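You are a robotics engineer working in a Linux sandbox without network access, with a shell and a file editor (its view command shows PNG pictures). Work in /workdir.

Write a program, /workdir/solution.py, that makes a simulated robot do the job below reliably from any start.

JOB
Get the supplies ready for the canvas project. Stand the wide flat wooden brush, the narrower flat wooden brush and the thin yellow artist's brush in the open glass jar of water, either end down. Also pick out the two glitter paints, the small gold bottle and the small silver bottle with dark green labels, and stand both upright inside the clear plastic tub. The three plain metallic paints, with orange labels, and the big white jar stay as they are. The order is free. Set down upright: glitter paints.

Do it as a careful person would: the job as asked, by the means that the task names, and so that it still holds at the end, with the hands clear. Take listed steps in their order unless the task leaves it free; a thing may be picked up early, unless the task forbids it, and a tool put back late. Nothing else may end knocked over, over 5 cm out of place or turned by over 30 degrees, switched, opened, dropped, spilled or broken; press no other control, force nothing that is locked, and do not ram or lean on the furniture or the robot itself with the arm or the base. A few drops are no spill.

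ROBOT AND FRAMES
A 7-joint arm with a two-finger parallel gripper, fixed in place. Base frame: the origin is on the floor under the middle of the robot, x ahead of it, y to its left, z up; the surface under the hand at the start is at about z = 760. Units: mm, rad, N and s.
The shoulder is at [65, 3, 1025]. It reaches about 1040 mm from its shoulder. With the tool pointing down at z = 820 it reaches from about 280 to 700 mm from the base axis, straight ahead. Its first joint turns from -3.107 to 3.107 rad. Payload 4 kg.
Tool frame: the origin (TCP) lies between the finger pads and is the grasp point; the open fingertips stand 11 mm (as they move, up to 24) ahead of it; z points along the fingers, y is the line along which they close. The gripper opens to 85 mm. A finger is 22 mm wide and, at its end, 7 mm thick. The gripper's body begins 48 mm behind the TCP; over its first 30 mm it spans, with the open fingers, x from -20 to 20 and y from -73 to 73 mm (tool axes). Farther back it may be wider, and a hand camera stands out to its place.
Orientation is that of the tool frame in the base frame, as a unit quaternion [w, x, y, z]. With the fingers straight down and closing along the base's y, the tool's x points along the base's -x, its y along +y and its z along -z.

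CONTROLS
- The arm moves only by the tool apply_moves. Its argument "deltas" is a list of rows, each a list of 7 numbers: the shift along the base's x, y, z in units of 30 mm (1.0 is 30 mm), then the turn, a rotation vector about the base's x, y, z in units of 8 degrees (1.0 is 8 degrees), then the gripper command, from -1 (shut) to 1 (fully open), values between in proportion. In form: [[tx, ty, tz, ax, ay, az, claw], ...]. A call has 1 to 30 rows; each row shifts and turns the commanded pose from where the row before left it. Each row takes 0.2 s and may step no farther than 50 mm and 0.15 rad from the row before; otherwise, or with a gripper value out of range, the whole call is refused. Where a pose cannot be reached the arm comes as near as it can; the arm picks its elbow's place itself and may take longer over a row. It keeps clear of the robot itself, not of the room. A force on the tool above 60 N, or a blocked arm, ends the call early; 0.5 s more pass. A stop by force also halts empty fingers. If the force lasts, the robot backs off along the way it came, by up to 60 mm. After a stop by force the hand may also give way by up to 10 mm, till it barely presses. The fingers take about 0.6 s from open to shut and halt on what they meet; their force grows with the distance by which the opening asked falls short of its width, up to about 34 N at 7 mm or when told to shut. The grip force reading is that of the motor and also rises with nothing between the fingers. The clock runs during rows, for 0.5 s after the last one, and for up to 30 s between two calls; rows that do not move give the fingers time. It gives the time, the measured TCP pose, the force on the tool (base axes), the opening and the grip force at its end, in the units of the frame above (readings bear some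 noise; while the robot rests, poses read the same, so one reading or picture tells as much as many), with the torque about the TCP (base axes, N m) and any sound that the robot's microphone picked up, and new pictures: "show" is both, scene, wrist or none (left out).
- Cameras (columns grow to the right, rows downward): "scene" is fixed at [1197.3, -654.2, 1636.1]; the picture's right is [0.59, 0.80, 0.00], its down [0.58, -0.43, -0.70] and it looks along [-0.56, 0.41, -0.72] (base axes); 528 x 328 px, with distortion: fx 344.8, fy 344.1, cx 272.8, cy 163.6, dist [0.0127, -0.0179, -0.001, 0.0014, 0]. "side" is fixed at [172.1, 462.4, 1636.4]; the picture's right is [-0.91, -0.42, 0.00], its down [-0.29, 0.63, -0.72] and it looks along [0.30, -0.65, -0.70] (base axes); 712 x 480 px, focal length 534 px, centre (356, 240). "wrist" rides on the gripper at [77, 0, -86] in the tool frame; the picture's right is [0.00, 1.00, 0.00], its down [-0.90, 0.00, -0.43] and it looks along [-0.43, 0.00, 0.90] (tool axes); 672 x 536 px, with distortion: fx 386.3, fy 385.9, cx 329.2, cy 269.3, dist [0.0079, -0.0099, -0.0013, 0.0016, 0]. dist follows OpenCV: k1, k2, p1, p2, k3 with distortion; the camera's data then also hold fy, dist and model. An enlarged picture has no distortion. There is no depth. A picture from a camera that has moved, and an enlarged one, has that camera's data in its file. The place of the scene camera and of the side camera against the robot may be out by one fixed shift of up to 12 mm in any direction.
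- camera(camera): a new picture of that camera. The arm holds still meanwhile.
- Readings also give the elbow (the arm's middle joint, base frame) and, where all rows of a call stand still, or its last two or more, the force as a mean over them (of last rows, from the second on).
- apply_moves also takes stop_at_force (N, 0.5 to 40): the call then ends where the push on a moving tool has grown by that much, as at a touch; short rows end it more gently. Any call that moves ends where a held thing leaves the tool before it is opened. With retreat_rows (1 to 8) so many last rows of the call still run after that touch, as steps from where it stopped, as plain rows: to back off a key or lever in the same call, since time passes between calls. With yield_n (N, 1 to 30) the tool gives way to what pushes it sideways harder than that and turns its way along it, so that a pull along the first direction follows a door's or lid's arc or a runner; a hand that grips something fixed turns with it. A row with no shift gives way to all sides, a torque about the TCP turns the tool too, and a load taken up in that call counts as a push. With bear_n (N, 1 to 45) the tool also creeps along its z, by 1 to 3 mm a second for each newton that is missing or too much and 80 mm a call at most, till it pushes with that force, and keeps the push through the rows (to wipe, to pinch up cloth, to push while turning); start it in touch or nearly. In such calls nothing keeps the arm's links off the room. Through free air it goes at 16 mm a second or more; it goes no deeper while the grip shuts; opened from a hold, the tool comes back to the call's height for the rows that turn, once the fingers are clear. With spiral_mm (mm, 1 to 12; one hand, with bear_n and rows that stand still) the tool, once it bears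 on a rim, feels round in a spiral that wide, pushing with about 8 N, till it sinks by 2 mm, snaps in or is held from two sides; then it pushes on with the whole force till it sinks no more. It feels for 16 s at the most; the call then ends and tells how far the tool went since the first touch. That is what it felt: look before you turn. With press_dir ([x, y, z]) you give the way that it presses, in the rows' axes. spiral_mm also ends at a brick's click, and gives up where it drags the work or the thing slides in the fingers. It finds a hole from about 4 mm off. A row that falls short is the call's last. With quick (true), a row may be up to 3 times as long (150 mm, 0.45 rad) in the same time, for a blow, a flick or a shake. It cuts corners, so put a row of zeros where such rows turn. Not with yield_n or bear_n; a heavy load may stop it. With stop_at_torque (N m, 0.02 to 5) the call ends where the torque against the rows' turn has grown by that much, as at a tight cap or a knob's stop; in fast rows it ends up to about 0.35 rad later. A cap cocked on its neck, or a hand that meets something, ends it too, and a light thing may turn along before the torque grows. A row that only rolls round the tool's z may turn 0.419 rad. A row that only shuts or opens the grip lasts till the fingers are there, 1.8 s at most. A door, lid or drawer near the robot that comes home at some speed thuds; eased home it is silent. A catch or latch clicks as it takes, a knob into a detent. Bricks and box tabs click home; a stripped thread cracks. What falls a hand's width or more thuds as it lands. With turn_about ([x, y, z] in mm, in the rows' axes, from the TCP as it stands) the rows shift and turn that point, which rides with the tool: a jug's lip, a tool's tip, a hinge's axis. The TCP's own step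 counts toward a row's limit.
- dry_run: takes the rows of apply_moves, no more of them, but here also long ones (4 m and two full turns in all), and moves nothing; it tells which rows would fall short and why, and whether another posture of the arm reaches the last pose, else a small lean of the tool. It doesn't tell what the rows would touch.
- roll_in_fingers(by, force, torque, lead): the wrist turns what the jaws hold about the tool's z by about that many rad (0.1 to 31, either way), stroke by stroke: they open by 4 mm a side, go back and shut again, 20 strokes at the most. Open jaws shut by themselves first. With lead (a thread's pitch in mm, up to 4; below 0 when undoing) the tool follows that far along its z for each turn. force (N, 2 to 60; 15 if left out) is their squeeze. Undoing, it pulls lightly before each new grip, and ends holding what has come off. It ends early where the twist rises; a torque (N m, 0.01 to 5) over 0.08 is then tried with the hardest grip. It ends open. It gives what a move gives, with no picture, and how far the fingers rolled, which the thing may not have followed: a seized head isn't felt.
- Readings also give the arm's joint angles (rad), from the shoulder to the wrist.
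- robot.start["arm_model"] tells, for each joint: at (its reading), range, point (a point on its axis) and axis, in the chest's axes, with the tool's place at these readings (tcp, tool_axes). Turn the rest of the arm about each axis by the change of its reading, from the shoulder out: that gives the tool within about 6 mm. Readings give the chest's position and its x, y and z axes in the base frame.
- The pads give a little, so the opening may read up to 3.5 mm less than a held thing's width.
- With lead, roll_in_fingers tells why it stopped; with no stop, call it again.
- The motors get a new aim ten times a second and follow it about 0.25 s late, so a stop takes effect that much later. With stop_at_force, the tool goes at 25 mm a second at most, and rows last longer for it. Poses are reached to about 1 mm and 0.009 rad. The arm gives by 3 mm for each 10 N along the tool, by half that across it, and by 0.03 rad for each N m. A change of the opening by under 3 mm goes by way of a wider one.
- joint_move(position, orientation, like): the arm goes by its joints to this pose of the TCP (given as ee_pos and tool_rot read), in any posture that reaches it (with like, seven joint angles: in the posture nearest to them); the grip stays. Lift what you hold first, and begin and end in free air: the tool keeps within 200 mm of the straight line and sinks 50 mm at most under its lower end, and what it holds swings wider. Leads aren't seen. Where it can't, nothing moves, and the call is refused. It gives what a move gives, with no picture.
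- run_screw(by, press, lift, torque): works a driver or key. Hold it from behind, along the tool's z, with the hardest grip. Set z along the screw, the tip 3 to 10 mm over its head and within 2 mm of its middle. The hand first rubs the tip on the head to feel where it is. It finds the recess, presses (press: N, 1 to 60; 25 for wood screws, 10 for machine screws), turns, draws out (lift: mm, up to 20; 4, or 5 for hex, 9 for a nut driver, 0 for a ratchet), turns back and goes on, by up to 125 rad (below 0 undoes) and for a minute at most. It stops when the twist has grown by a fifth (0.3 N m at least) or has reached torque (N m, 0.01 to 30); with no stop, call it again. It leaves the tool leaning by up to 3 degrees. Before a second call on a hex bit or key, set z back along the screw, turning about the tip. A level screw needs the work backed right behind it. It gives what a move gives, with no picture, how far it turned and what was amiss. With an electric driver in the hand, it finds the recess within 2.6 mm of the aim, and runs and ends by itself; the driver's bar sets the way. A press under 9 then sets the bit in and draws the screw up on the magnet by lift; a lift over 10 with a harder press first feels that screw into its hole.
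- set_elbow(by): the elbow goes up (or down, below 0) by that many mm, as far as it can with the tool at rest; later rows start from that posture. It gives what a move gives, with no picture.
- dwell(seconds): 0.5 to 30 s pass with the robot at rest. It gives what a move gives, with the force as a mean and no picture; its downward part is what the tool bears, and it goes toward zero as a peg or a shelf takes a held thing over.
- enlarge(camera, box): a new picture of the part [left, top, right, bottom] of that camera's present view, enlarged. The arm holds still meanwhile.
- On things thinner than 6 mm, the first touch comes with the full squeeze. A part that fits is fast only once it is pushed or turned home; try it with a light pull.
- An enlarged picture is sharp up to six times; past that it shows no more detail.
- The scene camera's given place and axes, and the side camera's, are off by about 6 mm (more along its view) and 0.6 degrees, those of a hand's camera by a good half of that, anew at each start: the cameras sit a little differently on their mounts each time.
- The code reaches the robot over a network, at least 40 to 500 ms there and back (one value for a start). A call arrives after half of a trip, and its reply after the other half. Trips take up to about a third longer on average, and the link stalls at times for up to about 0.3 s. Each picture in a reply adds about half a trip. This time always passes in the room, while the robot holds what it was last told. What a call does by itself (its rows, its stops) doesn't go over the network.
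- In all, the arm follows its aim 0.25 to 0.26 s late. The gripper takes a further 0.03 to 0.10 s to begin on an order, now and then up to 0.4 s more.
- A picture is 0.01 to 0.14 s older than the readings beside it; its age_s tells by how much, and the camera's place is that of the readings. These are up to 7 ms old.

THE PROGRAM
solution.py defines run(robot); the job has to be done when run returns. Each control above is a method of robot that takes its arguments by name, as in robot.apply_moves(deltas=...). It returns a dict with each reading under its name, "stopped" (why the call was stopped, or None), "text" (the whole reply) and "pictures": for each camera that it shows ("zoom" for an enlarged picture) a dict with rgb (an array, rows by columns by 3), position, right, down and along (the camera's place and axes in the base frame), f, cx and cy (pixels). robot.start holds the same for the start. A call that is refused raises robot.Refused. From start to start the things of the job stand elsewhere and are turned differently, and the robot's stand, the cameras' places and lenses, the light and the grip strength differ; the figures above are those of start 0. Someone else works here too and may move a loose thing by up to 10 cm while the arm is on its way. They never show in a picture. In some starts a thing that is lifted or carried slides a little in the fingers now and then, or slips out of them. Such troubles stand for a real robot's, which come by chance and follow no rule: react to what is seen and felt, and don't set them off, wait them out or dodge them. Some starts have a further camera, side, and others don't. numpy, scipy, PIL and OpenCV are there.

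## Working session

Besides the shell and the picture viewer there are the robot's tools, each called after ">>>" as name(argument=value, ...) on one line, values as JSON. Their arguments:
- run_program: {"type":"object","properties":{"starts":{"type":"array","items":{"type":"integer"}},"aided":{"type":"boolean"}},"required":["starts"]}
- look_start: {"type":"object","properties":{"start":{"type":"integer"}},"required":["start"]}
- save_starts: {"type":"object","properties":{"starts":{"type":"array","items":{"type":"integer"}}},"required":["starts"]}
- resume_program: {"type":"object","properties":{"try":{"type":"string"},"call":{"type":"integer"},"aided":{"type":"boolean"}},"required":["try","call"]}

Start 0 reads:
clock: 0.0
ee_pos: [418.6, 23.6, 1099.0]
tool_rot: [0.0, 0.0, 1.0, 0.0]
wrist_force: [-0.3, 0.1, -0.4]
moment: [-0.01, 0.01, 0.02]
width: 85.1
grip_force: 0.0
joint angles: [2.133, -0.609, 1.356, 1.597, 0.597, 1.672, 2.389]
elbow: [193.7, -196.3, 1373.6]
chest position: [-0.1, -0.2, 1024.9]
chest axes: [[1.0, 0.0, 0.0], [0.0, 1.0, 0.0], [0.0, 0.0, 1.0]]
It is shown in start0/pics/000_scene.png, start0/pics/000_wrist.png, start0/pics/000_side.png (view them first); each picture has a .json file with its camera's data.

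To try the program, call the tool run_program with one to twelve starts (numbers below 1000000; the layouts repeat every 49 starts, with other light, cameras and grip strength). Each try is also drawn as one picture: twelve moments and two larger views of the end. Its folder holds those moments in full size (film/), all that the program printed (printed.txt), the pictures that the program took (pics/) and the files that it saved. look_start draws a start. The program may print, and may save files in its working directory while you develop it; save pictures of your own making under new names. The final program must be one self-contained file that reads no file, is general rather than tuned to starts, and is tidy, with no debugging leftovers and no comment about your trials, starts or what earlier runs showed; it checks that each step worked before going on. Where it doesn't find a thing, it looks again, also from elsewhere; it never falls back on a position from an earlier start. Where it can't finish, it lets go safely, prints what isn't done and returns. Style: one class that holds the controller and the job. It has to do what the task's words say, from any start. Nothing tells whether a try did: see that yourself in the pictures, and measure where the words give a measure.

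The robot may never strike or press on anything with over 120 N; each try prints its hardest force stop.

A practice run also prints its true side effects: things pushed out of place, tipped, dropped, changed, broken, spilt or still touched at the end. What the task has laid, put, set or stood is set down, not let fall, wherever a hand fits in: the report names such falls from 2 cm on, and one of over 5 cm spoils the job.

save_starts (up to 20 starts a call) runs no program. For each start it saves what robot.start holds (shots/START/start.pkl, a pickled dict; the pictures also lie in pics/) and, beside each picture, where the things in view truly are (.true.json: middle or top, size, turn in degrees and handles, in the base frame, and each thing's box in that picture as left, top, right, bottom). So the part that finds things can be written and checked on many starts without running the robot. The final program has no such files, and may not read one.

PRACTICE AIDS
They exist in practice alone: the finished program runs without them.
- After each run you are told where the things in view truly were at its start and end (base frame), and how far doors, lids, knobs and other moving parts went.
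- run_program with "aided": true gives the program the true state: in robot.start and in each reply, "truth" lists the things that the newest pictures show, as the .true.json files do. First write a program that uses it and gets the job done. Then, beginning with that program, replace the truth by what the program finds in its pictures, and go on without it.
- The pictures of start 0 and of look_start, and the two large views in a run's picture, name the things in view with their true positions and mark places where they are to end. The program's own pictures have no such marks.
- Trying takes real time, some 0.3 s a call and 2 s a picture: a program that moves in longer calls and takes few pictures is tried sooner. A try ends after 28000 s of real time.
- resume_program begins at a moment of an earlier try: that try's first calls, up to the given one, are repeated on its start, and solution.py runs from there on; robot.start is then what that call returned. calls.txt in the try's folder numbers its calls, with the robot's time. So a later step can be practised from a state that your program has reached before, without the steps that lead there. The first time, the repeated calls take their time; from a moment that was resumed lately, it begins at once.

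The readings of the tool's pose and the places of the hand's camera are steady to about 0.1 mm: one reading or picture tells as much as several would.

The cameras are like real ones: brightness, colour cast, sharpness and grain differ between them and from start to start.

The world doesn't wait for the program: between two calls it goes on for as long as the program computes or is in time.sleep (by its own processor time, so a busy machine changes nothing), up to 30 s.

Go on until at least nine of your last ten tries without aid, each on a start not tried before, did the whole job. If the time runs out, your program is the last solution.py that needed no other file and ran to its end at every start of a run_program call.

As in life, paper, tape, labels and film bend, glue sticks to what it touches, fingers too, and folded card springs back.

```bash
cd /workdir; ls -laR . | head -50; cat start0/pics/*.json; nproc; free -g; python3 -V; python3 -c "import cv2, scipy, numpy; print(cv2.__version__, scipy.__version__, numpy.__version__)"; pip list 2>/dev/null
```

```text
.:
total 16
drwxr-xr-x  4 agent agent 4096 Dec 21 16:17 .
drwxr-xr-x 22 root  root  4096 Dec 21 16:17 ..
drwxr-xr-x  2 agent agent 4096 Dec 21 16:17 pics
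drwxr-xr-x  3 agent agent 4096 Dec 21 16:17 start0

./pics:
total 8
drwxr-xr-x 2 agent agent 4096 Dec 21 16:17 .
drwxr-xr-x 4 agent agent 4096 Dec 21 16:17 ..

./start0:
total 12
drwxr-xr-x 3 agent agent 4096 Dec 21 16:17 .
drwxr-xr-x 4 agent agent 4096 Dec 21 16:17 ..
drwxr-xr-x 2 agent agent 4096 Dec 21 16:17 pics

./start0/pics:
total 1148
drwxr-xr-x 2 agent agent   4096 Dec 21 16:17 .
drwxr-xr-x 3 agent agent   4096 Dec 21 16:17 ..
-rw-r--r-- 1 agent agent    273 Jan  1  1970 000_scene.json
-rw-r--r-- 1 agent agent 250677 Jan  1  1970 000_scene.png
-rw-r--r-- 1 agent agent    196 Jan  1  1970 000_side.json
-rw-r--r-- 1 agent agent 462569 Jan  1  1970 000_side.png
-rw-r--r-- 1 agent agent    270 Jan  1  1970 000_wrist.json
-rw-r--r-- 1 agent agent 435746 Jan  1  1970 000_wrist.png
{"position": [1197.3, -654.2, 1636.1], "right": [0.5947, 0.804, 0.0], "down": [0.5761, -0.4261, -0.6975], "along": [-0.5608, 0.4148, -0.7166], "f": 344.8, "cx": 272.8, "cy": 163.6, "fy": 344.1, "dist": [0.0127, -0.0179, -0.001, 0.0014, 0], "model": "radial", "age_s": 0.05}{"position": [172.1, 462.4, 1636.4], "right": [-0.9068, -0.4215, 0.0], "down": [-0.2931, 0.6306, -0.7186], "along": [0.3029, -0.6516, -0.6954], "f": 534.2, "cx": 356.0, "cy": 240.0, "age_s": 0.03}{"position": [342.7, 23.8, 1184.9], "right": [0.0009, 1.0, 0.0001], "down": [0.903, -0.0009, 0.4297], "along": [0.4297, -0.0003, -0.903], "f": 386.3, "cx": 329.2, "cy": 269.3, "fy": 385.9, "dist": [0.0079, -0.0099, -0.0013, 0.0016, 0], "model": "radial", "age_s": 0.029}2
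               total        used        free      shared  buff/cache   available
Mem:               3           0           3           0           0           3
Swap:              0           0           0
Python 3.13.15
4.12.0 1.16.1 2.3.5
```

View /workdir/start0/pics/000_scene.png

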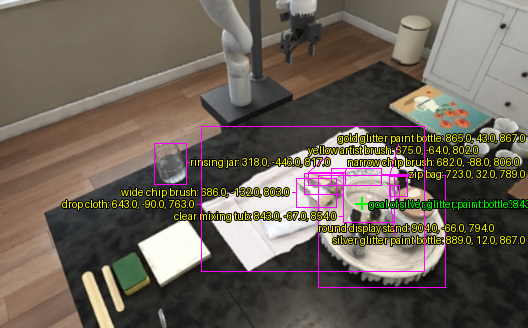

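View /workdir/start0/pics/000_wrist.png

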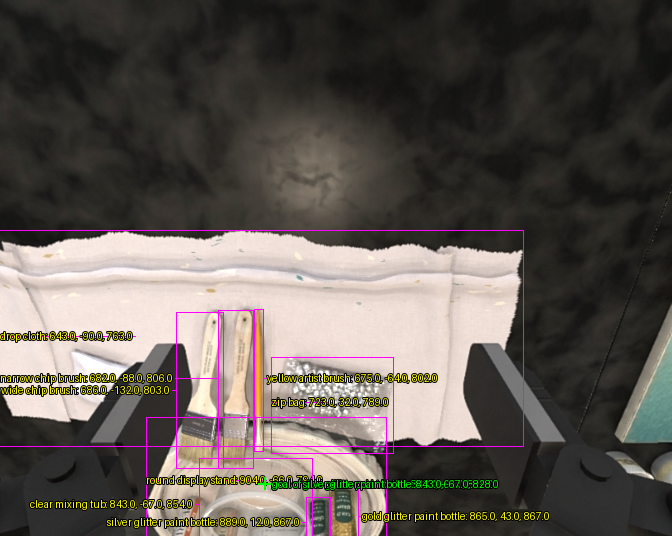

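View /workdir/start0/pics/000_side.png

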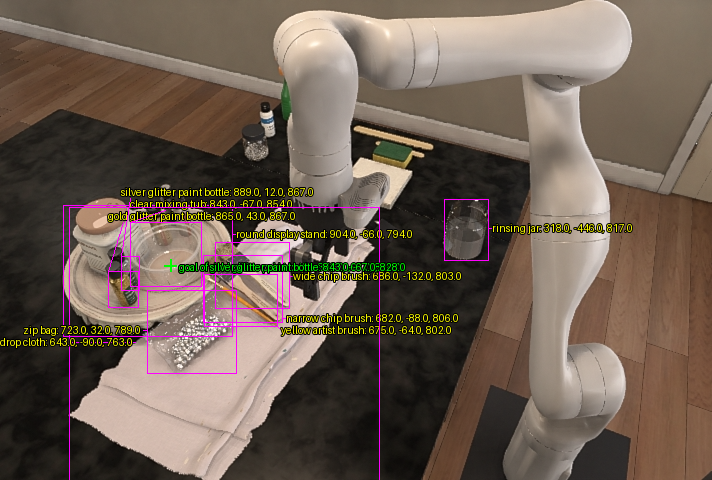

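>>> save_starts(starts=[0,1,2,3,4,5,6,7,8,9,10,11,12,13,14,15,16,17,18,19])

```text
shots/0: start.pkl, pics/000_scene.true.json, pics/000_wrist.true.json, pics/000_side.true.json
shots/1: start.pkl, pics/000_scene.true.json, pics/000_wrist.true.json, pics/000_side.true.json
shots/2: start.pkl, pics/000_scene.true.json, pics/000_wrist.true.json, pics/000_side.true.json
shots/3: start.pkl, pics/000_scene.true.json, pics/000_wrist.true.json, pics/000_side.true.json
shots/4: start.pkl, pics/000_scene.true.json, pics/000_wrist.true.json, pics/000_side.true.json
shots/5: start.pkl, pics/000_scene.true.json, pics/000_wrist.true.json, pics/000_side.true.json
shots/6: start.pkl, pics/000_scene.true.json, pics/000_wrist.true.json, pics/000_side.true.json
shots/7: start.pkl, pics/000_scene.true.json, pics/000_wrist.true.json, pics/000_side.true.json
shots/8: start.pkl, pics/000_scene.true.json, pics/000_wrist.true.json, pics/000_side.true.json
shots/9: start.pkl, pics/000_scene.true.json, pics/000_wrist.true.json, pics/000_side.true.json
shots/10: start.pkl, pics/000_scene.true.json, pics/000_wrist.true.json, pics/000_side.true.json
shots/11: start.pkl, pics/000_scene.true.json, pics/000_wrist.true.json, pics/000_side.true.json
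shots/12: start.pkl, pics/000_scene.true.json, pics/000_wrist.true.json, pics/000_side.true.json
shots/13: start.pkl, pics/000_scene.true.json, pics/000_wrist.true.json, pics/000_side.true.json
shots/14: start.pkl, pics/000_scene.true.json, pics/000_wrist.true.json, pics/000_side.true.json
shots/15: start.pkl, pics/000_scene.true.json, pics/000_wrist.true.json, pics/000_side.true.json
shots/16: start.pkl, pics/000_scene.true.json, pics/000_wrist.true.json, pics/000_side.true.json
shots/17: start.pkl, pics/000_scene.true.json, pics/000_wrist.true.json, pics/000_side.true.json
shots/18: start.pkl, pics/000_scene.true.json, pics/000_wrist.true.json, pics/000_side.true.json
shots/19: start.pkl, pics/000_scene.true.json, pics/000_wrist.true.json, pics/000_side.true.json
```

>>> look_start(start=1)

```text
clock: 0.0
ee_pos: [396.1, -233.4, 1141.7]
tool_rot: [0.0, 0.0, 1.0, 0.0]
wrist_force: [0.4, 0.4, 0.0]
moment: [0.02, -0.02, -0.01]
width: 85.1
grip_force: 0.0
joint angles: [-0.318, 0.23, 0.396, 1.3, -0.089, 1.627, -2.442]
elbow: [151.2, -36.0, 1433.9]
chest position: [0.1, -0.1, 1024.7]
chest axes: [[1.0, -0.0002, 0.0], [0.0002, 1.0, 0.0], [0.0, 0.0, 1.0]]
pictures: runs/002_start1/pics/000_scene.png, runs/002_start1/pics/000_wrist.png, runs/002_start1/pics/000_side.png
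```

>>> save_starts(starts=[20,21,22,23,24,25,26,27,28,29])

```text
shots/20: start.pkl, pics/000_scene.true.json, pics/000_wrist.true.json, pics/000_side.true.json
shots/21: start.pkl, pics/000_scene.true.json, pics/000_wrist.true.json, pics/000_side.true.json
shots/22: start.pkl, pics/000_scene.true.json, pics/000_wrist.true.json, pics/000_side.true.json
shots/23: start.pkl, pics/000_scene.true.json, pics/000_wrist.true.json, pics/000_side.true.json
shots/24: start.pkl, pics/000_scene.true.json, pics/000_wrist.true.json, pics/000_side.true.json
shots/25: start.pkl, pics/000_scene.true.json, pics/000_wrist.true.json, pics/000_side.true.json
shots/26: start.pkl, pics/000_scene.true.json, pics/000_wrist.true.json, pics/000_side.true.json
shots/27: start.pkl, pics/000_scene.true.json, pics/000_wrist.true.json, pics/000_side.true.json
shots/28: start.pkl, pics/000_scene.true.json, pics/000_wrist.true.json, pics/000_side.true.json
shots/29: start.pkl, pics/000_scene.true.json, pics/000_wrist.true.json, pics/000_side.true.json
```

```bash
cd /workdir; ls -R shots/0; cat shots/0/pics/000_scene.true.json; echo; cat shots/0/pics/000_wrist.true.json; python3 -c "
import pickle
s=pickle.load(open('shots/0/start.pkl','rb'))
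for k,v in s.items():
    if k=='pictures':
        for c,p in v.items(): print(c,{a:(b if a!='rgb' else b.shape) for a,b in p.items()})
    else: print(k,v)
"
```

```text
shots/0:
pics
start.pkl

shots/0/pics:
000_scene.json
000_scene.png
000_scene.true.json
000_side.json
000_side.png
000_side.true.json
000_wrist.json
000_wrist.png
000_wrist.true.json
{"time_s": 0.0, "things": [{"name": "wide chip brush", "centre": [686.0, -132.0, 803.0], "size": [194.0, 48.0, 8.0], "yaw": -10.0, "tilt": 29, "foot_top_z": [754.0, 852.0], "box": [296, 178, 336, 207]}, {"name": "rinsing jar", "centre": [318.0, -446.0, 817.0], "size": [88.0, 88.0, 115.0], "yaw": -110.0, "tilt": 0, "foot_top_z": [760.0, 875.0], "box": [154, 143, 186, 184]}, {"name": "round display stand", "centre": [904.0, -66.0, 794.0], "size": [347.0, 347.0, 68.0], "yaw": -90.0, "tilt": 0, "foot_top_z": [760.0, 828.0], "box": [318, 175, 445, 287]}, {"name": "narrow chip brush", "centre": [682.0, -88.0, 806.0], "size": [194.0, 33.0, 8.0], "yaw": -6.0, "tilt": 26, "foot_top_z": [759.0, 854.0], "box": [304, 173, 343, 194]}, {"name": "yellow artist brush", "centre": [675.0, -64.0, 802.0], "size": [180.0, 9.0, 8.0], "yaw": 0.0, "tilt": 26, "foot_top_z": [759.0, 846.0], "box": [308, 172, 345, 185]}, {"name": "gold glitter paint bottle", "centre": [865.0, 43.0, 867.0], "size": [35.0, 35.0, 92.0], "yaw": -93.0, "tilt": 0, "foot_top_z": [821.0, 913.0], "box": [389, 176, 407, 196]}, {"name": "clear mixing tub", "centre": [843.0, -67.0, 854.0], "size": [138.0, 141.0, 66.0], "yaw": -90.0, "tilt": 0, "foot_top_z": [821.0, 887.0], "box": [343, 175, 394, 222]}, {"name": "silver glitter paint bottle", "centre": [889.0, 12.0, 867.0], "size": [35.0, 35.0, 92.0], "yaw": -76.0, "tilt": 0, "foot_top_z": [821.0, 913.0], "box": [390, 185, 399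, 201]}, {"name": "drop cloth", "centre": [643.0, -90.0, 763.0], "corners": [[832.0, 262.0, 761.0], [514.0, 256.0, 761.0], [490.0, -434.0, 761.0], [780.0, -440.0, 761.0]], "top_z": 782.0, "box": [201, 126, 424, 271]}, {"name": "zip bag", "centre": [723.0, 32.0, 789.0], "corners": [[783.0, 97.0, 824.0], [706.0, 116.0, 762.0], [668.0, -34.0, 762.0], [731.0, -49.0, 832.0]], "top_z": 832.0, "box": [331, 168, 381, 185]}]}
{"time_s": 0.0, "things": [{"name": "wide chip brush", "centre": [686.0, -132.0, 803.0], "size": [194.0, 48.0, 8.0], "yaw": -10.0, "tilt": 29, "foot_top_z": [754.0, 852.0], "box": [176, 312, 223, 468]}, {"name": "rinsing jar", "centre": [318.0, -446.0, 817.0], "size": [88.0, 88.0, 115.0], "yaw": -110.0, "tilt": 0, "foot_top_z": [760.0, 875.0]}, {"name": "round display stand", "centre": [904.0, -66.0, 794.0], "size": [347.0, 347.0, 68.0], "yaw": -90.0, "tilt": 0, "foot_top_z": [760.0, 828.0], "box": [146, 417, 386, 546]}, {"name": "narrow chip brush", "centre": [682.0, -88.0, 806.0], "size": [194.0, 33.0, 8.0], "yaw": -6.0, "tilt": 26, "foot_top_z": [759.0, 854.0], "box": [218, 310, 253, 468]}, {"name": "yellow artist brush", "centre": [675.0, -64.0, 802.0], "size": [180.0, 9.0, 8.0], "yaw": 0.0, "tilt": 26, "foot_top_z": [759.0, 846.0], "box": [254, 309, 263, 451]}, {"name": "gold glitter paint bottle", "centre": [865.0, 43.0, 867.0], "size": [35.0, 35.0, 92.0], "yaw": -93.0, "tilt": 0, "foot_top_z": [821.0, 913.0], "box": [329, 486, 358, 546]}, {"name": "clear mixing tub", "centre": [843.0, -67.0, 854.0], "size": [138.0, 141.0, 66.0], "yaw": -90.0, "tilt": 0, "foot_top_z": [821.0, 887.0], "box": [199, 458, 312, 546]}, {"name": "silver glitter paint bottle", "centre": [889.0, 12.0, 867.0], "size": [35.0, 35.0, 92.0], "yaw": -76.0, "tilt": 0, "foot_top_z": [821.0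, 913.0], "box": [306, 497, 330, 546]}, {"name": "drop cloth", "centre": [643.0, -90.0, 763.0], "corners": [[832.0, 262.0, 761.0], [514.0, 256.0, 761.0], [490.0, -434.0, 761.0], [780.0, -440.0, 761.0]], "top_z": 782.0, "box": [-16, 230, 523, 446]}, {"name": "zip bag", "centre": [723.0, 32.0, 789.0], "corners": [[783.0, 97.0, 824.0], [706.0, 116.0, 762.0], [668.0, -34.0, 762.0], [731.0, -49.0, 832.0]], "top_z": 832.0, "box": [271, 357, 393, 453]}]}stopped None
text clock: 0.0
ee_pos: [418.6, 23.6, 1099.0]
tool_rot: [0.0, 0.0, 1.0, 0.0]
wrist_force: [-0.3, 0.1, -0.4]
moment: [-0.01, 0.01, 0.02]
width: 85.1
grip_force: 0.0
joint angles: [2.133, -0.609, 1.356, 1.597, 0.597, 1.672, 2.389]
elbow: [193.7, -196.3, 1373.6]
chest position: [-0.1, -0.2, 1024.9]
chest axes: [[1.0, 0.0, 0.0], [0.0, 1.0, 0.0], [0.0, 0.0, 1.0]]
clock 0.0
ee_pos [418.6, 23.6, 1099.0]
tool_rot [0.0, 0.0, 1.0, 0.0]
wrist_force [-0.3, 0.1, -0.4]
moment [-0.01, 0.01, 0.02]
width 85.1
grip_force 0.0
joint angles [2.133, -0.609, 1.356, 1.597, 0.597, 1.672, 2.389]
elbow [193.7, -196.3, 1373.6]
chest position [-0.1, -0.2, 1024.9]
chest axes [[1.0, 0.0, 0.0], [0.0, 1.0, 0.0], [0.0, 0.0, 1.0]]
scene {'position': array([1197.3, -654.2, 1636.1]), 'right': array([0.5947, 0.804 , 0.    ]), 'down': array([ 0.5761, -0.4261, -0.6975]), 'along': array([-0.5608,  0.4148, -0.7166]), 'f': 344.8, 'cx': 272.8, 'cy': 163.6, 'fy': 344.1, 'dist': array([ 0.0127, -0.0179, -0.001 ,  0.0014,  0.    ]), 'model': 'radial', 'age_s': 0.05, 'rgb': (328, 528, 3)}
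wrist {'position': array([ 342.7,   23.8, 1184.9]), 'right': array([9.e-04, 1.e+00, 1.e-04]), 'down': array([ 9.030e-01, -9.000e-04,  4.297e-01]), 'along': array([ 4.297e-01, -3.000e-04, -9.030e-01]), 'f': 386.3, 'cx': 329.2, 'cy': 269.3, 'fy': 385.9, 'dist': array([ 0.0079, -0.0099, -0.0013,  0.0016,  0.    ]), 'model': 'radial', 'age_s': 0.029, 'rgb': (536, 672, 3)}
side {'position': array([ 172.1,  462.4, 1636.4]), 'right': array([-0.9068, -0.4215,  0.    ]), 'down': array([-0.2931,  0.6306, -0.7186]), 'along': array([ 0.3029, -0.6516, -0.6954]), 'f': 534.2, 'cx': 356.0, 'cy': 240.0, 'age_s': 0.03, 'rgb': (480, 712, 3)}
arm_model {'at': [2.13209, -0.60964, 1.35595, 1.59698, 0.59708, 1.6715, 2.38848], 'range': [[-3.05433, 3.05433], [-2.19911, 2.19911], [-3.05433, 3.05433], [0.03491, 2.53073], [-3.05433, 3.05433], [-2.04204, 2.04204], [-3.05433, 3.05433]], 'point': [[60.0, 0.0, -128.4], [64.5, 2.9, 0.0], [134.1, -95.7, 172.5], [194.3, -194.1, 348.5], [341.7, -48.6, 373.1], [418.5, 23.6, 383.7], [418.4, 23.7, 216.3]], 'axis': [[0.0, 0.0, 1.0], [-0.8465, -0.5323, 0.0], [-0.3048, 0.4847, -0.8199], [-0.6069, 0.5646, 0.5594], [-0.7258, -0.6805, -0.1006], [-0.684, 0.7295, 0.0], [0.0, -0.0001, 1.0]], 'slides': [False, False, False, False, False, False, False], 'tcp': [418.4, 23.7, 74.2], 'tool_axes': [[-1.0, -0.0001, 0.0], [-0.0001, 1.0, 0.0001], [0.0, 0.0001, -1.0]]}
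```

```bash
cd /workdir; mkdir -p dev; cat > dev/common.py <<'E'
import pickle, json, numpy as np, cv2, glob, os
def load(s):
    st=pickle.load(open(f'/workdir/shots/{s}/start.pkl','rb'))
    tr={}
    for f in glob.glob(f'/workdir/shots/{s}/pics/*.true.json'):
        for t in json.load(open(f))['things']: tr.setdefault(t['name'],t)
    return st,tr
def sheet(ims,cols,path,size=None):
    if size is None: size=(ims[0].shape[1],ims[0].shape[0])
    ims=[cv2.resize(i,size,interpolation=cv2.INTER_AREA if i.shape[1]>size[0] else cv2.INTER_CUBIC) for i in ims]
    while len(ims)%cols: ims.append(np.zeros_like(ims[0]))
    im=np.vstack([np.hstack(ims[i:i+cols]) for i in range(0,len(ims),cols)])
    cv2.imwrite(path,im[...,::-1])
E
cd dev; python3 -c "
from common import *
for s in range(30):
    st,tr=load(s)
    print(s, st['ee_pos'], [ (c,p['rgb'].shape[:2],round(p['f'])) for c,p in st['pictures'].items()], st['pictures']['scene']['position'], st['chest position'])
    o=[]
    for n in ['rinsing jar','round display stand','clear mixing tub','gold glitter paint bottle','silver glitter paint bottle','wide chip brush','narrow chip brush','yellow artist brush']:
        t=tr.get(n)
        o.append(n[:4]+' '+(' '.join('%d'%v for v in t['centre'])+' y%d'%t['yaw']+(' t%d'%t['tilt'] if 'brush' in n else '') if t else '-'))
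    print('    ',' | '.join(o))
"
```

```text
0 [418.6, 23.6, 1099.0] [('scene', (328, 528), 345), ('wrist', (536, 672), 386), ('side', (480, 712), 534)] [1197.3 -654.2 1636.1] [-0.1, -0.2, 1024.9]
     rins 318 -446 817 y-110 | roun 904 -66 794 y-90 | clea 843 -67 854 y-90 | gold 865 43 867 y-93 | silv 889 12 867 y-76 | wide 686 -132 803 y-10 t29 | narr 682 -88 806 y-6 t26 | yell 675 -64 802 y0 t26
1 [396.1, -233.4, 1141.7] [('scene', (328, 528), 363), ('wrist', (536, 672), 386), ('side', (480, 712), 659)] [ 391.5 -831.1 1788.9] [0.1, -0.1, 1024.7]
     rins 361 -558 817 y-79 | roun 904 -116 794 y-90 | clea 843 -117 854 y-90 | gold 865 -7 867 y-93 | silv 889 -38 867 y-76 | wide 686 -182 803 y-10 t29 | narr 682 -138 806 y-6 t26 | yell 675 -114 802 y0 t26
2 [370.6, -63.9, 1192.6] [('scene', (328, 528), 336), ('wrist', (536, 672), 386), ('side', (480, 712), 552)] [1115.5 -527.  1699.7] [-0.1, 0.0, 1024.8]
     rins 310 -271 817 y-60 | roun 904 34 794 y-90 | clea 843 33 854 y-90 | gold 1003 -35 867 y67 | silv 851 147 867 y-51 | wide 686 -32 803 y-10 t29 | narr 682 12 806 y-6 t26 | yell 675 36 802 y0 t26
3 [398.0, 229.9, 1137.9] [('scene', (328, 528), 433), ('wrist', (536, 672), 386), ('side', (480, 712), 659)] [ 126.3 -574.3 1669.4] [0.0, -0.2, 1025.1]
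     rins 325 -55 817 y80 | roun 904 -16 794 y-90 | clea 843 -17 854 y-90 | gold 974 97 867 y97 | silv 849 91 867 y-47 | wide 686 -82 803 y-10 t29 | narr 682 -38 806 y-6 t26 | yell 675 -14 802 y0 t26
4 [456.9, -51.4, 1115.2] [('scene', (328, 528), 434), ('wrist', (536, 672), 386), ('side', (480, 712), 515)] [ 240.  -530.9 1789.9] [-0.1, 0.0, 1025.0]
     rins 349 -206 817 y-127 | roun 904 -66 794 y-90 | clea 843 -67 854 y-90 | gold 865 43 867 y-93 | silv 889 12 867 y-76 | wide 686 -132 803 y-10 t29 | narr 682 -88 806 y-6 t26 | yell 675 -64 802 y0 t26
5 [421.5, -183.8, 1116.5] [('scene', (328, 528), 452), ('wrist', (536, 672), 386), ('side', (480, 712), 546)] [ 265.4  426.6 1671.6] [0.1, -0.0, 1024.8]
     rins 396 -360 817 y-106 | roun 904 -66 794 y-90 | clea 843 -67 854 y-90 | gold 865 43 867 y-93 | silv 889 12 867 y-76 | wide 686 -132 803 y-10 t29 | narr 682 -88 806 y-6 t26 | yell 675 -64 802 y0 t26
6 [372.8, 53.5, 1177.9] [('scene', (328, 528), 358), ('wrist', (536, 672), 386), ('side', (480, 712), 470)] [ 931.3 -899.  1630.8] [0.0, 0.1, 1024.7]
     rins 308 -458 817 y146 | roun 904 -166 794 y-90 | clea 843 -167 854 y-90 | gold 865 -57 867 y-93 | silv 889 -88 867 y-76 | wide 686 -232 803 y-10 t29 | narr 682 -188 806 y-6 t26 | yell 675 -164 802 y0 t26
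7 [375.9, -14.0, 1170.9] [('scene', (328, 528), 392), ('wrist', (536, 672), 386), ('side', (480, 712), 520)] [1026.3  256.7 1817.7] [0.0, -0.1, 1024.8]
     rins 285 -217 817 y158 | roun 904 -66 794 y-90 | clea 843 -67 854 y-90 | gold 865 43 867 y-93 | silv 889 12 867 y-76 | wide 686 -132 803 y-10 t29 | narr 682 -88 806 y-6 t26 | yell 675 -64 802 y0 t26
8 [320.1, 197.4, 1191.2] [('scene', (328, 528), 351), ('wrist', (536, 672), 386), ('side', (480, 712), 659)] [ 838.1 -660.4 1805.1] [0.0, -0.0, 1024.9]
     rins 286 -331 817 y84 | roun 904 34 794 y-90 | clea 843 33 854 y-90 | gold 865 143 867 y-93 | silv 889 112 867 y-76 | wide 686 -32 803 y-10 t29 | narr 682 12 806 y-6 t26 | yell 675 36 802 y0 t26
9 [358.3, 114.6, 1154.5] [('scene', (328, 528), 412), ('wrist', (536, 672), 386), ('side', (480, 712), 659)] [ 715.3 -657.5 1764.5] [-0.1, 0.0, 1024.8]
     rins 356 -137 817 y97 | roun 904 -66 794 y-90 | clea 843 -67 854 y-90 | gold 865 43 867 y-93 | silv 889 12 867 y-76 | wide 686 -132 803 y-10 t29 | narr 682 -88 806 y-6 t26 | yell 675 -64 802 y0 t26
10 [389.8, 156.1, 1090.9] [('scene', (328, 528), 372), ('wrist', (536, 672), 386), ('side', (480, 712), 554)] [ -88.7 -780.5 1518.6] [-0.2, 0.1, 1024.9]
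     rins 266 -420 817 y59 | roun 904 -66 794 y-90 | clea 843 -67 854 y-90 | gold 865 43 867 y-93 | silv 889 12 867 y-76 | wide 686 -132 803 y-10 t29 | narr 682 -88 806 y-6 t26 | yell 675 -64 802 y0 t26
11 [459.7, -16.6, 1115.7] [('scene', (328, 528), 452), ('wrist', (536, 672), 386), ('side', (480, 712), 659)] [ 763.2  782.9 1517.6] [-0.0, -0.1, 1024.6]
     rins 381 -14 817 y-57 | roun 904 -16 794 y-90 | clea 843 -17 854 y-90 | gold 865 93 867 y-93 | silv 889 62 867 y-76 | wide 686 -82 803 y-10 t29 | narr 682 -38 806 y-6 t26 | yell 675 -14 802 y0 t26
12 [360.1, 109.6, 1171.6] [('scene', (328, 528), 375), ('wrist', (536, 672), 386), ('side', (480, 712), 506)] [ 696.3  610.5 1484. ] [0.1, -0.0, 1024.8]
     rins 400 -519 817 y138 | roun 904 -66 794 y-90 | clea 843 -67 854 y-90 | gold 865 43 867 y-93 | silv 889 12 867 y-76 | wide 686 -132 803 y-10 t29 | narr 682 -88 806 y-6 t26 | yell 675 -64 802 y0 t26
13 [370.6, -272.3, 1130.1] [('scene', (328, 528), 452), ('wrist', (536, 672), 386), ('side', (480, 712), 557)] [ 239.4  400.3 1682.1] [-0.0, -0.2, 1024.8]
     rins 300 -535 817 y-73 | roun 904 -116 794 y-90 | clea 843 -117 854 y-90 | gold 865 -7 867 y-93 | silv 889 -38 867 y-76 | wide 686 -182 803 y-10 t29 | narr 682 -138 806 y-6 t26 | yell 675 -114 802 y0 t26
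14 [437.8, -140.6, 1128.2] [('scene', (328, 528), 452), ('wrist', (536, 672), 386), ('side', (480, 712), 659)] [ 794.7  739.3 1584.9] [-0.1, 0.0, 1024.6]
     rins 355 -60 817 y35 | roun 904 -16 794 y-90 | clea 843 -17 854 y-90 | gold 865 93 867 y-93 | silv 889 62 867 y-76 | wide 686 -82 803 y-10 t29 | narr 682 -38 806 y-6 t26 | yell 675 -14 802 y0 t26
15 [375.7, -24.2, 1152.4] [('scene', (328, 528), 406), ('wrist', (536, 672), 386), ('side', (480, 712), 587)] [ 343.3 -821.8 1525.7] [-0.1, 0.1, 1024.8]
     rins 402 -203 817 y-63 | roun 904 -66 794 y-90 | clea 843 -67 854 y-90 | gold 865 43 867 y-93 | silv 889 12 867 y-76 | wide 686 -132 803 y-10 t29 | narr 682 -88 806 y-6 t26 | yell 675 -64 802 y0 t26
16 [435.7, -34.0, 1103.1] [('scene', (328, 528), 409), ('wrist', (536, 672), 386), ('side', (480, 712), 523)] [ 169.2  603.9 1744.9] [0.0, -0.0, 1024.8]
     rins 306 -192 817 y145 | roun 904 134 794 y-90 | clea 843 133 854 y-90 | gold 828 239 867 y-10 | silv 889 212 867 y-76 | wide 686 68 803 y-10 t29 | narr 682 112 806 y-6 t26 | yell 675 136 802 y0 t26
17 [342.8, 155.0, 1178.8] [('scene', (328, 528), 408), ('wrist', (536, 672), 386), ('side', (480, 712), 659)] [ 346.1 -683.6 1686.3] [0.0, -0.0, 1024.8]
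     rins 378 -50 817 y42 | roun 904 -66 794 y-90 | clea 843 -67 854 y-90 | gold 865 43 867 y-93 | silv 889 12 867 y-76 | wide 686 -132 803 y-10 t29 | narr 682 -88 806 y-6 t26 | yell 675 -64 802 y0 t26
18 [382.6, 254.6, 1140.1] [('scene', (328, 528), 305), ('wrist', (536, 672), 386), ('side', (480, 712), 506)] [ 948.5 -612.7 1844.3] [-0.1, 0.3, 1024.8]
     rins 316 -473 817 y-21 | roun 904 -66 794 y-90 | clea 843 -67 854 y-90 | gold 865 43 867 y-93 | silv 889 12 867 y-76 | wide 686 -132 803 y-10 t29 | narr 682 -88 806 y-6 t26 | yell 675 -64 802 y0 t26
19 [478.2, 258.7, 1086.5] [('scene', (328, 528), 452), ('wrist', (536, 672), 386), ('side', (480, 712), 518)] [-132.  -930.1 1711.7] [0.0, -0.2, 1024.9]
     rins 353 -309 817 y-18 | roun 904 -66 794 y-90 | clea 843 -67 854 y-90 | gold 865 43 867 y-93 | silv 889 12 867 y-76 | wide 686 -132 803 y-10 t29 | narr 682 -88 806 y-6 t26 | yell 675 -64 802 y0 t26
20 [364.7, 92.6, 1136.1] [('scene', (328, 528), 452), ('wrist', (536, 672), 386), ('side', (480, 712), 561)] [  95.8 -853.4 2099. ] [0.2, 0.1, 1024.9]
     rins 280 -439 817 y-123 | roun 904 -116 794 y-90 | clea 843 -117 854 y-90 | gold 865 -7 867 y-93 | silv 889 -38 867 y-76 | wide 686 -182 803 y-10 t29 | narr 682 -138 806 y-6 t26 | yell 675 -114 802 y0 t26
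21 [286.4, -373.4, 1092.0] [('scene', (328, 528), 413), ('wrist', (536, 672), 386), ('side', (480, 712), 502)] [ 903.7  587.  1572.5] [0.1, -0.1, 1024.7]
     rins 293 -372 817 y74 | roun 904 -66 794 y-90 | clea 843 -67 854 y-90 | gold 865 43 867 y-93 | silv 889 12 867 y-76 | wide 686 -132 803 y-10 t29 | narr 682 -88 806 y-6 t26 | yell 675 -64 802 y0 t26
22 [444.0, -85.2, 1119.6] [('scene', (328, 528), 400), ('wrist', (536, 672), 386), ('side', (480, 712), 635)] [ 258.3 -797.7 1568.8] [-0.0, 0.1, 1024.8]
     rins 340 -128 817 y95 | roun 904 -66 794 y-90 | clea 843 -67 854 y-90 | gold 865 43 867 y-93 | silv 926 48 867 y81 | wide 686 -132 803 y-10 t29 | narr 682 -88 806 y-6 t26 | yell 675 -64 802 y0 t26
23 [383.9, 253.1, 1158.2] [('scene', (328, 528), 432), ('wrist', (536, 672), 386), ('side', (480, 712), 539)] [ 542.1  483.2 1798.3] [-0.0, 0.1, 1024.7]
     rins 385 -392 817 y45 | roun 904 -66 794 y-90 | clea 843 -67 854 y-90 | gold 865 43 867 y-93 | silv 889 12 867 y-76 | wide 686 -132 803 y-10 t29 | narr 682 -88 806 y-6 t26 | yell 675 -64 802 y0 t26
24 [455.0, 182.1, 1156.9] [('scene', (328, 528), 376), ('wrist', (536, 672), 386), ('side', (480, 712), 618)] [ 732.  -985.1 1484.9] [-0.1, -0.1, 1025.0]
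     rins 337 -383 817 y-15 | roun 904 -66 794 y-90 | clea 843 -67 854 y-90 | gold 865 43 867 y-93 | silv 889 12 867 y-76 | wide 686 -132 803 y-10 t29 | narr 682 -88 806 y-6 t26 | yell 675 -64 802 y0 t26
25 [374.9, -35.8, 1161.9] [('scene', (328, 528), 394), ('wrist', (536, 672), 386), ('side', (480, 712), 529)] [ 693.8 -843.3 1789.6] [0.1, -0.1, 1024.8]
     rins 310 -494 817 y109 | roun 904 -66 794 y-90 | clea 843 -67 854 y-90 | gold 865 43 867 y-93 | silv 889 12 867 y-76 | wide 686 -132 803 y-10 t29 | narr 682 -88 806 y-6 t26 | yell 675 -64 802 y0 t26
26 [186.9, -326.6, 1155.1] [('scene', (328, 528), 412), ('wrist', (536, 672), 386), ('side', (480, 712), 530)] [ 449.6  283.8 1571.1] [0.2, 0.1, 1024.9]
     rins 11 -493 817 y178 | roun 628 -650 794 y-135 | clea 585 -608 854 y-135 | gold 678 -546 867 y-138 | silv 673 -585 867 y-121 | wide 427 -543 803 y-55 t29 | narr 455 -509 806 y-51 t26 | yell 467 -487 802 y-45 t26
27 [367.4, 80.5, 1161.1] [('scene', (328, 528), 452), ('wrist', (536, 672), 386), ('side', (480, 712), 659)] [ 793.6 -938.4 2060.3] [-0.1, 0.1, 1024.7]
     rins 337 -373 817 y52 | roun 904 -66 794 y-90 | clea 843 -67 854 y-90 | gold 865 43 867 y-93 | silv 889 12 867 y-76 | wide 686 -132 803 y-10 t29 | narr 682 -88 806 y-6 t26 | yell 675 -64 802 y0 t26
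28 [419.8, 186.9, 1178.7] [('scene', (328, 528), 375), ('wrist', (536, 672), 386), ('side', (480, 712), 520)] [  61.3 -848.2 1587.9] [-0.0, -0.1, 1024.9]
     rins 262 -399 817 y-150 | roun 904 34 794 y-90 | clea 843 33 854 y-90 | gold 865 143 867 y-93 | silv 889 112 867 y-76 | wide 686 -32 803 y-10 t29 | narr 682 12 806 y-6 t26 | yell 675 36 802 y0 t26
29 [314.6, 206.3, 1194.0] [('scene', (328, 528), 452), ('wrist', (536, 672), 386), ('side', (480, 712), 397)] [ 749.4  786.6 1588.2] [0.0, 0.1, 1024.7]
     rins 308 -166 817 y87 | roun 904 -16 794 y-90 | clea 843 -17 854 y-90 | gold 865 93 867 y-93 | silv 889 62 867 y-76 | wide 686 -82 803 y-10 t29 | narr 682 -38 806 y-6 t26 | yell 675 -14 802 y0 t26
```

```bash
cd /workdir/dev; python3 -c "
from common import *
sheet([load(s)[0]['pictures']['scene']['rgb'] for s in range(12)],3,'a.png',(600,380))
sheet([load(s)[0]['pictures']['wrist']['rgb'] for s in range(12)],4,'b.png',(480,380))
"
```

```text
(no output)
```

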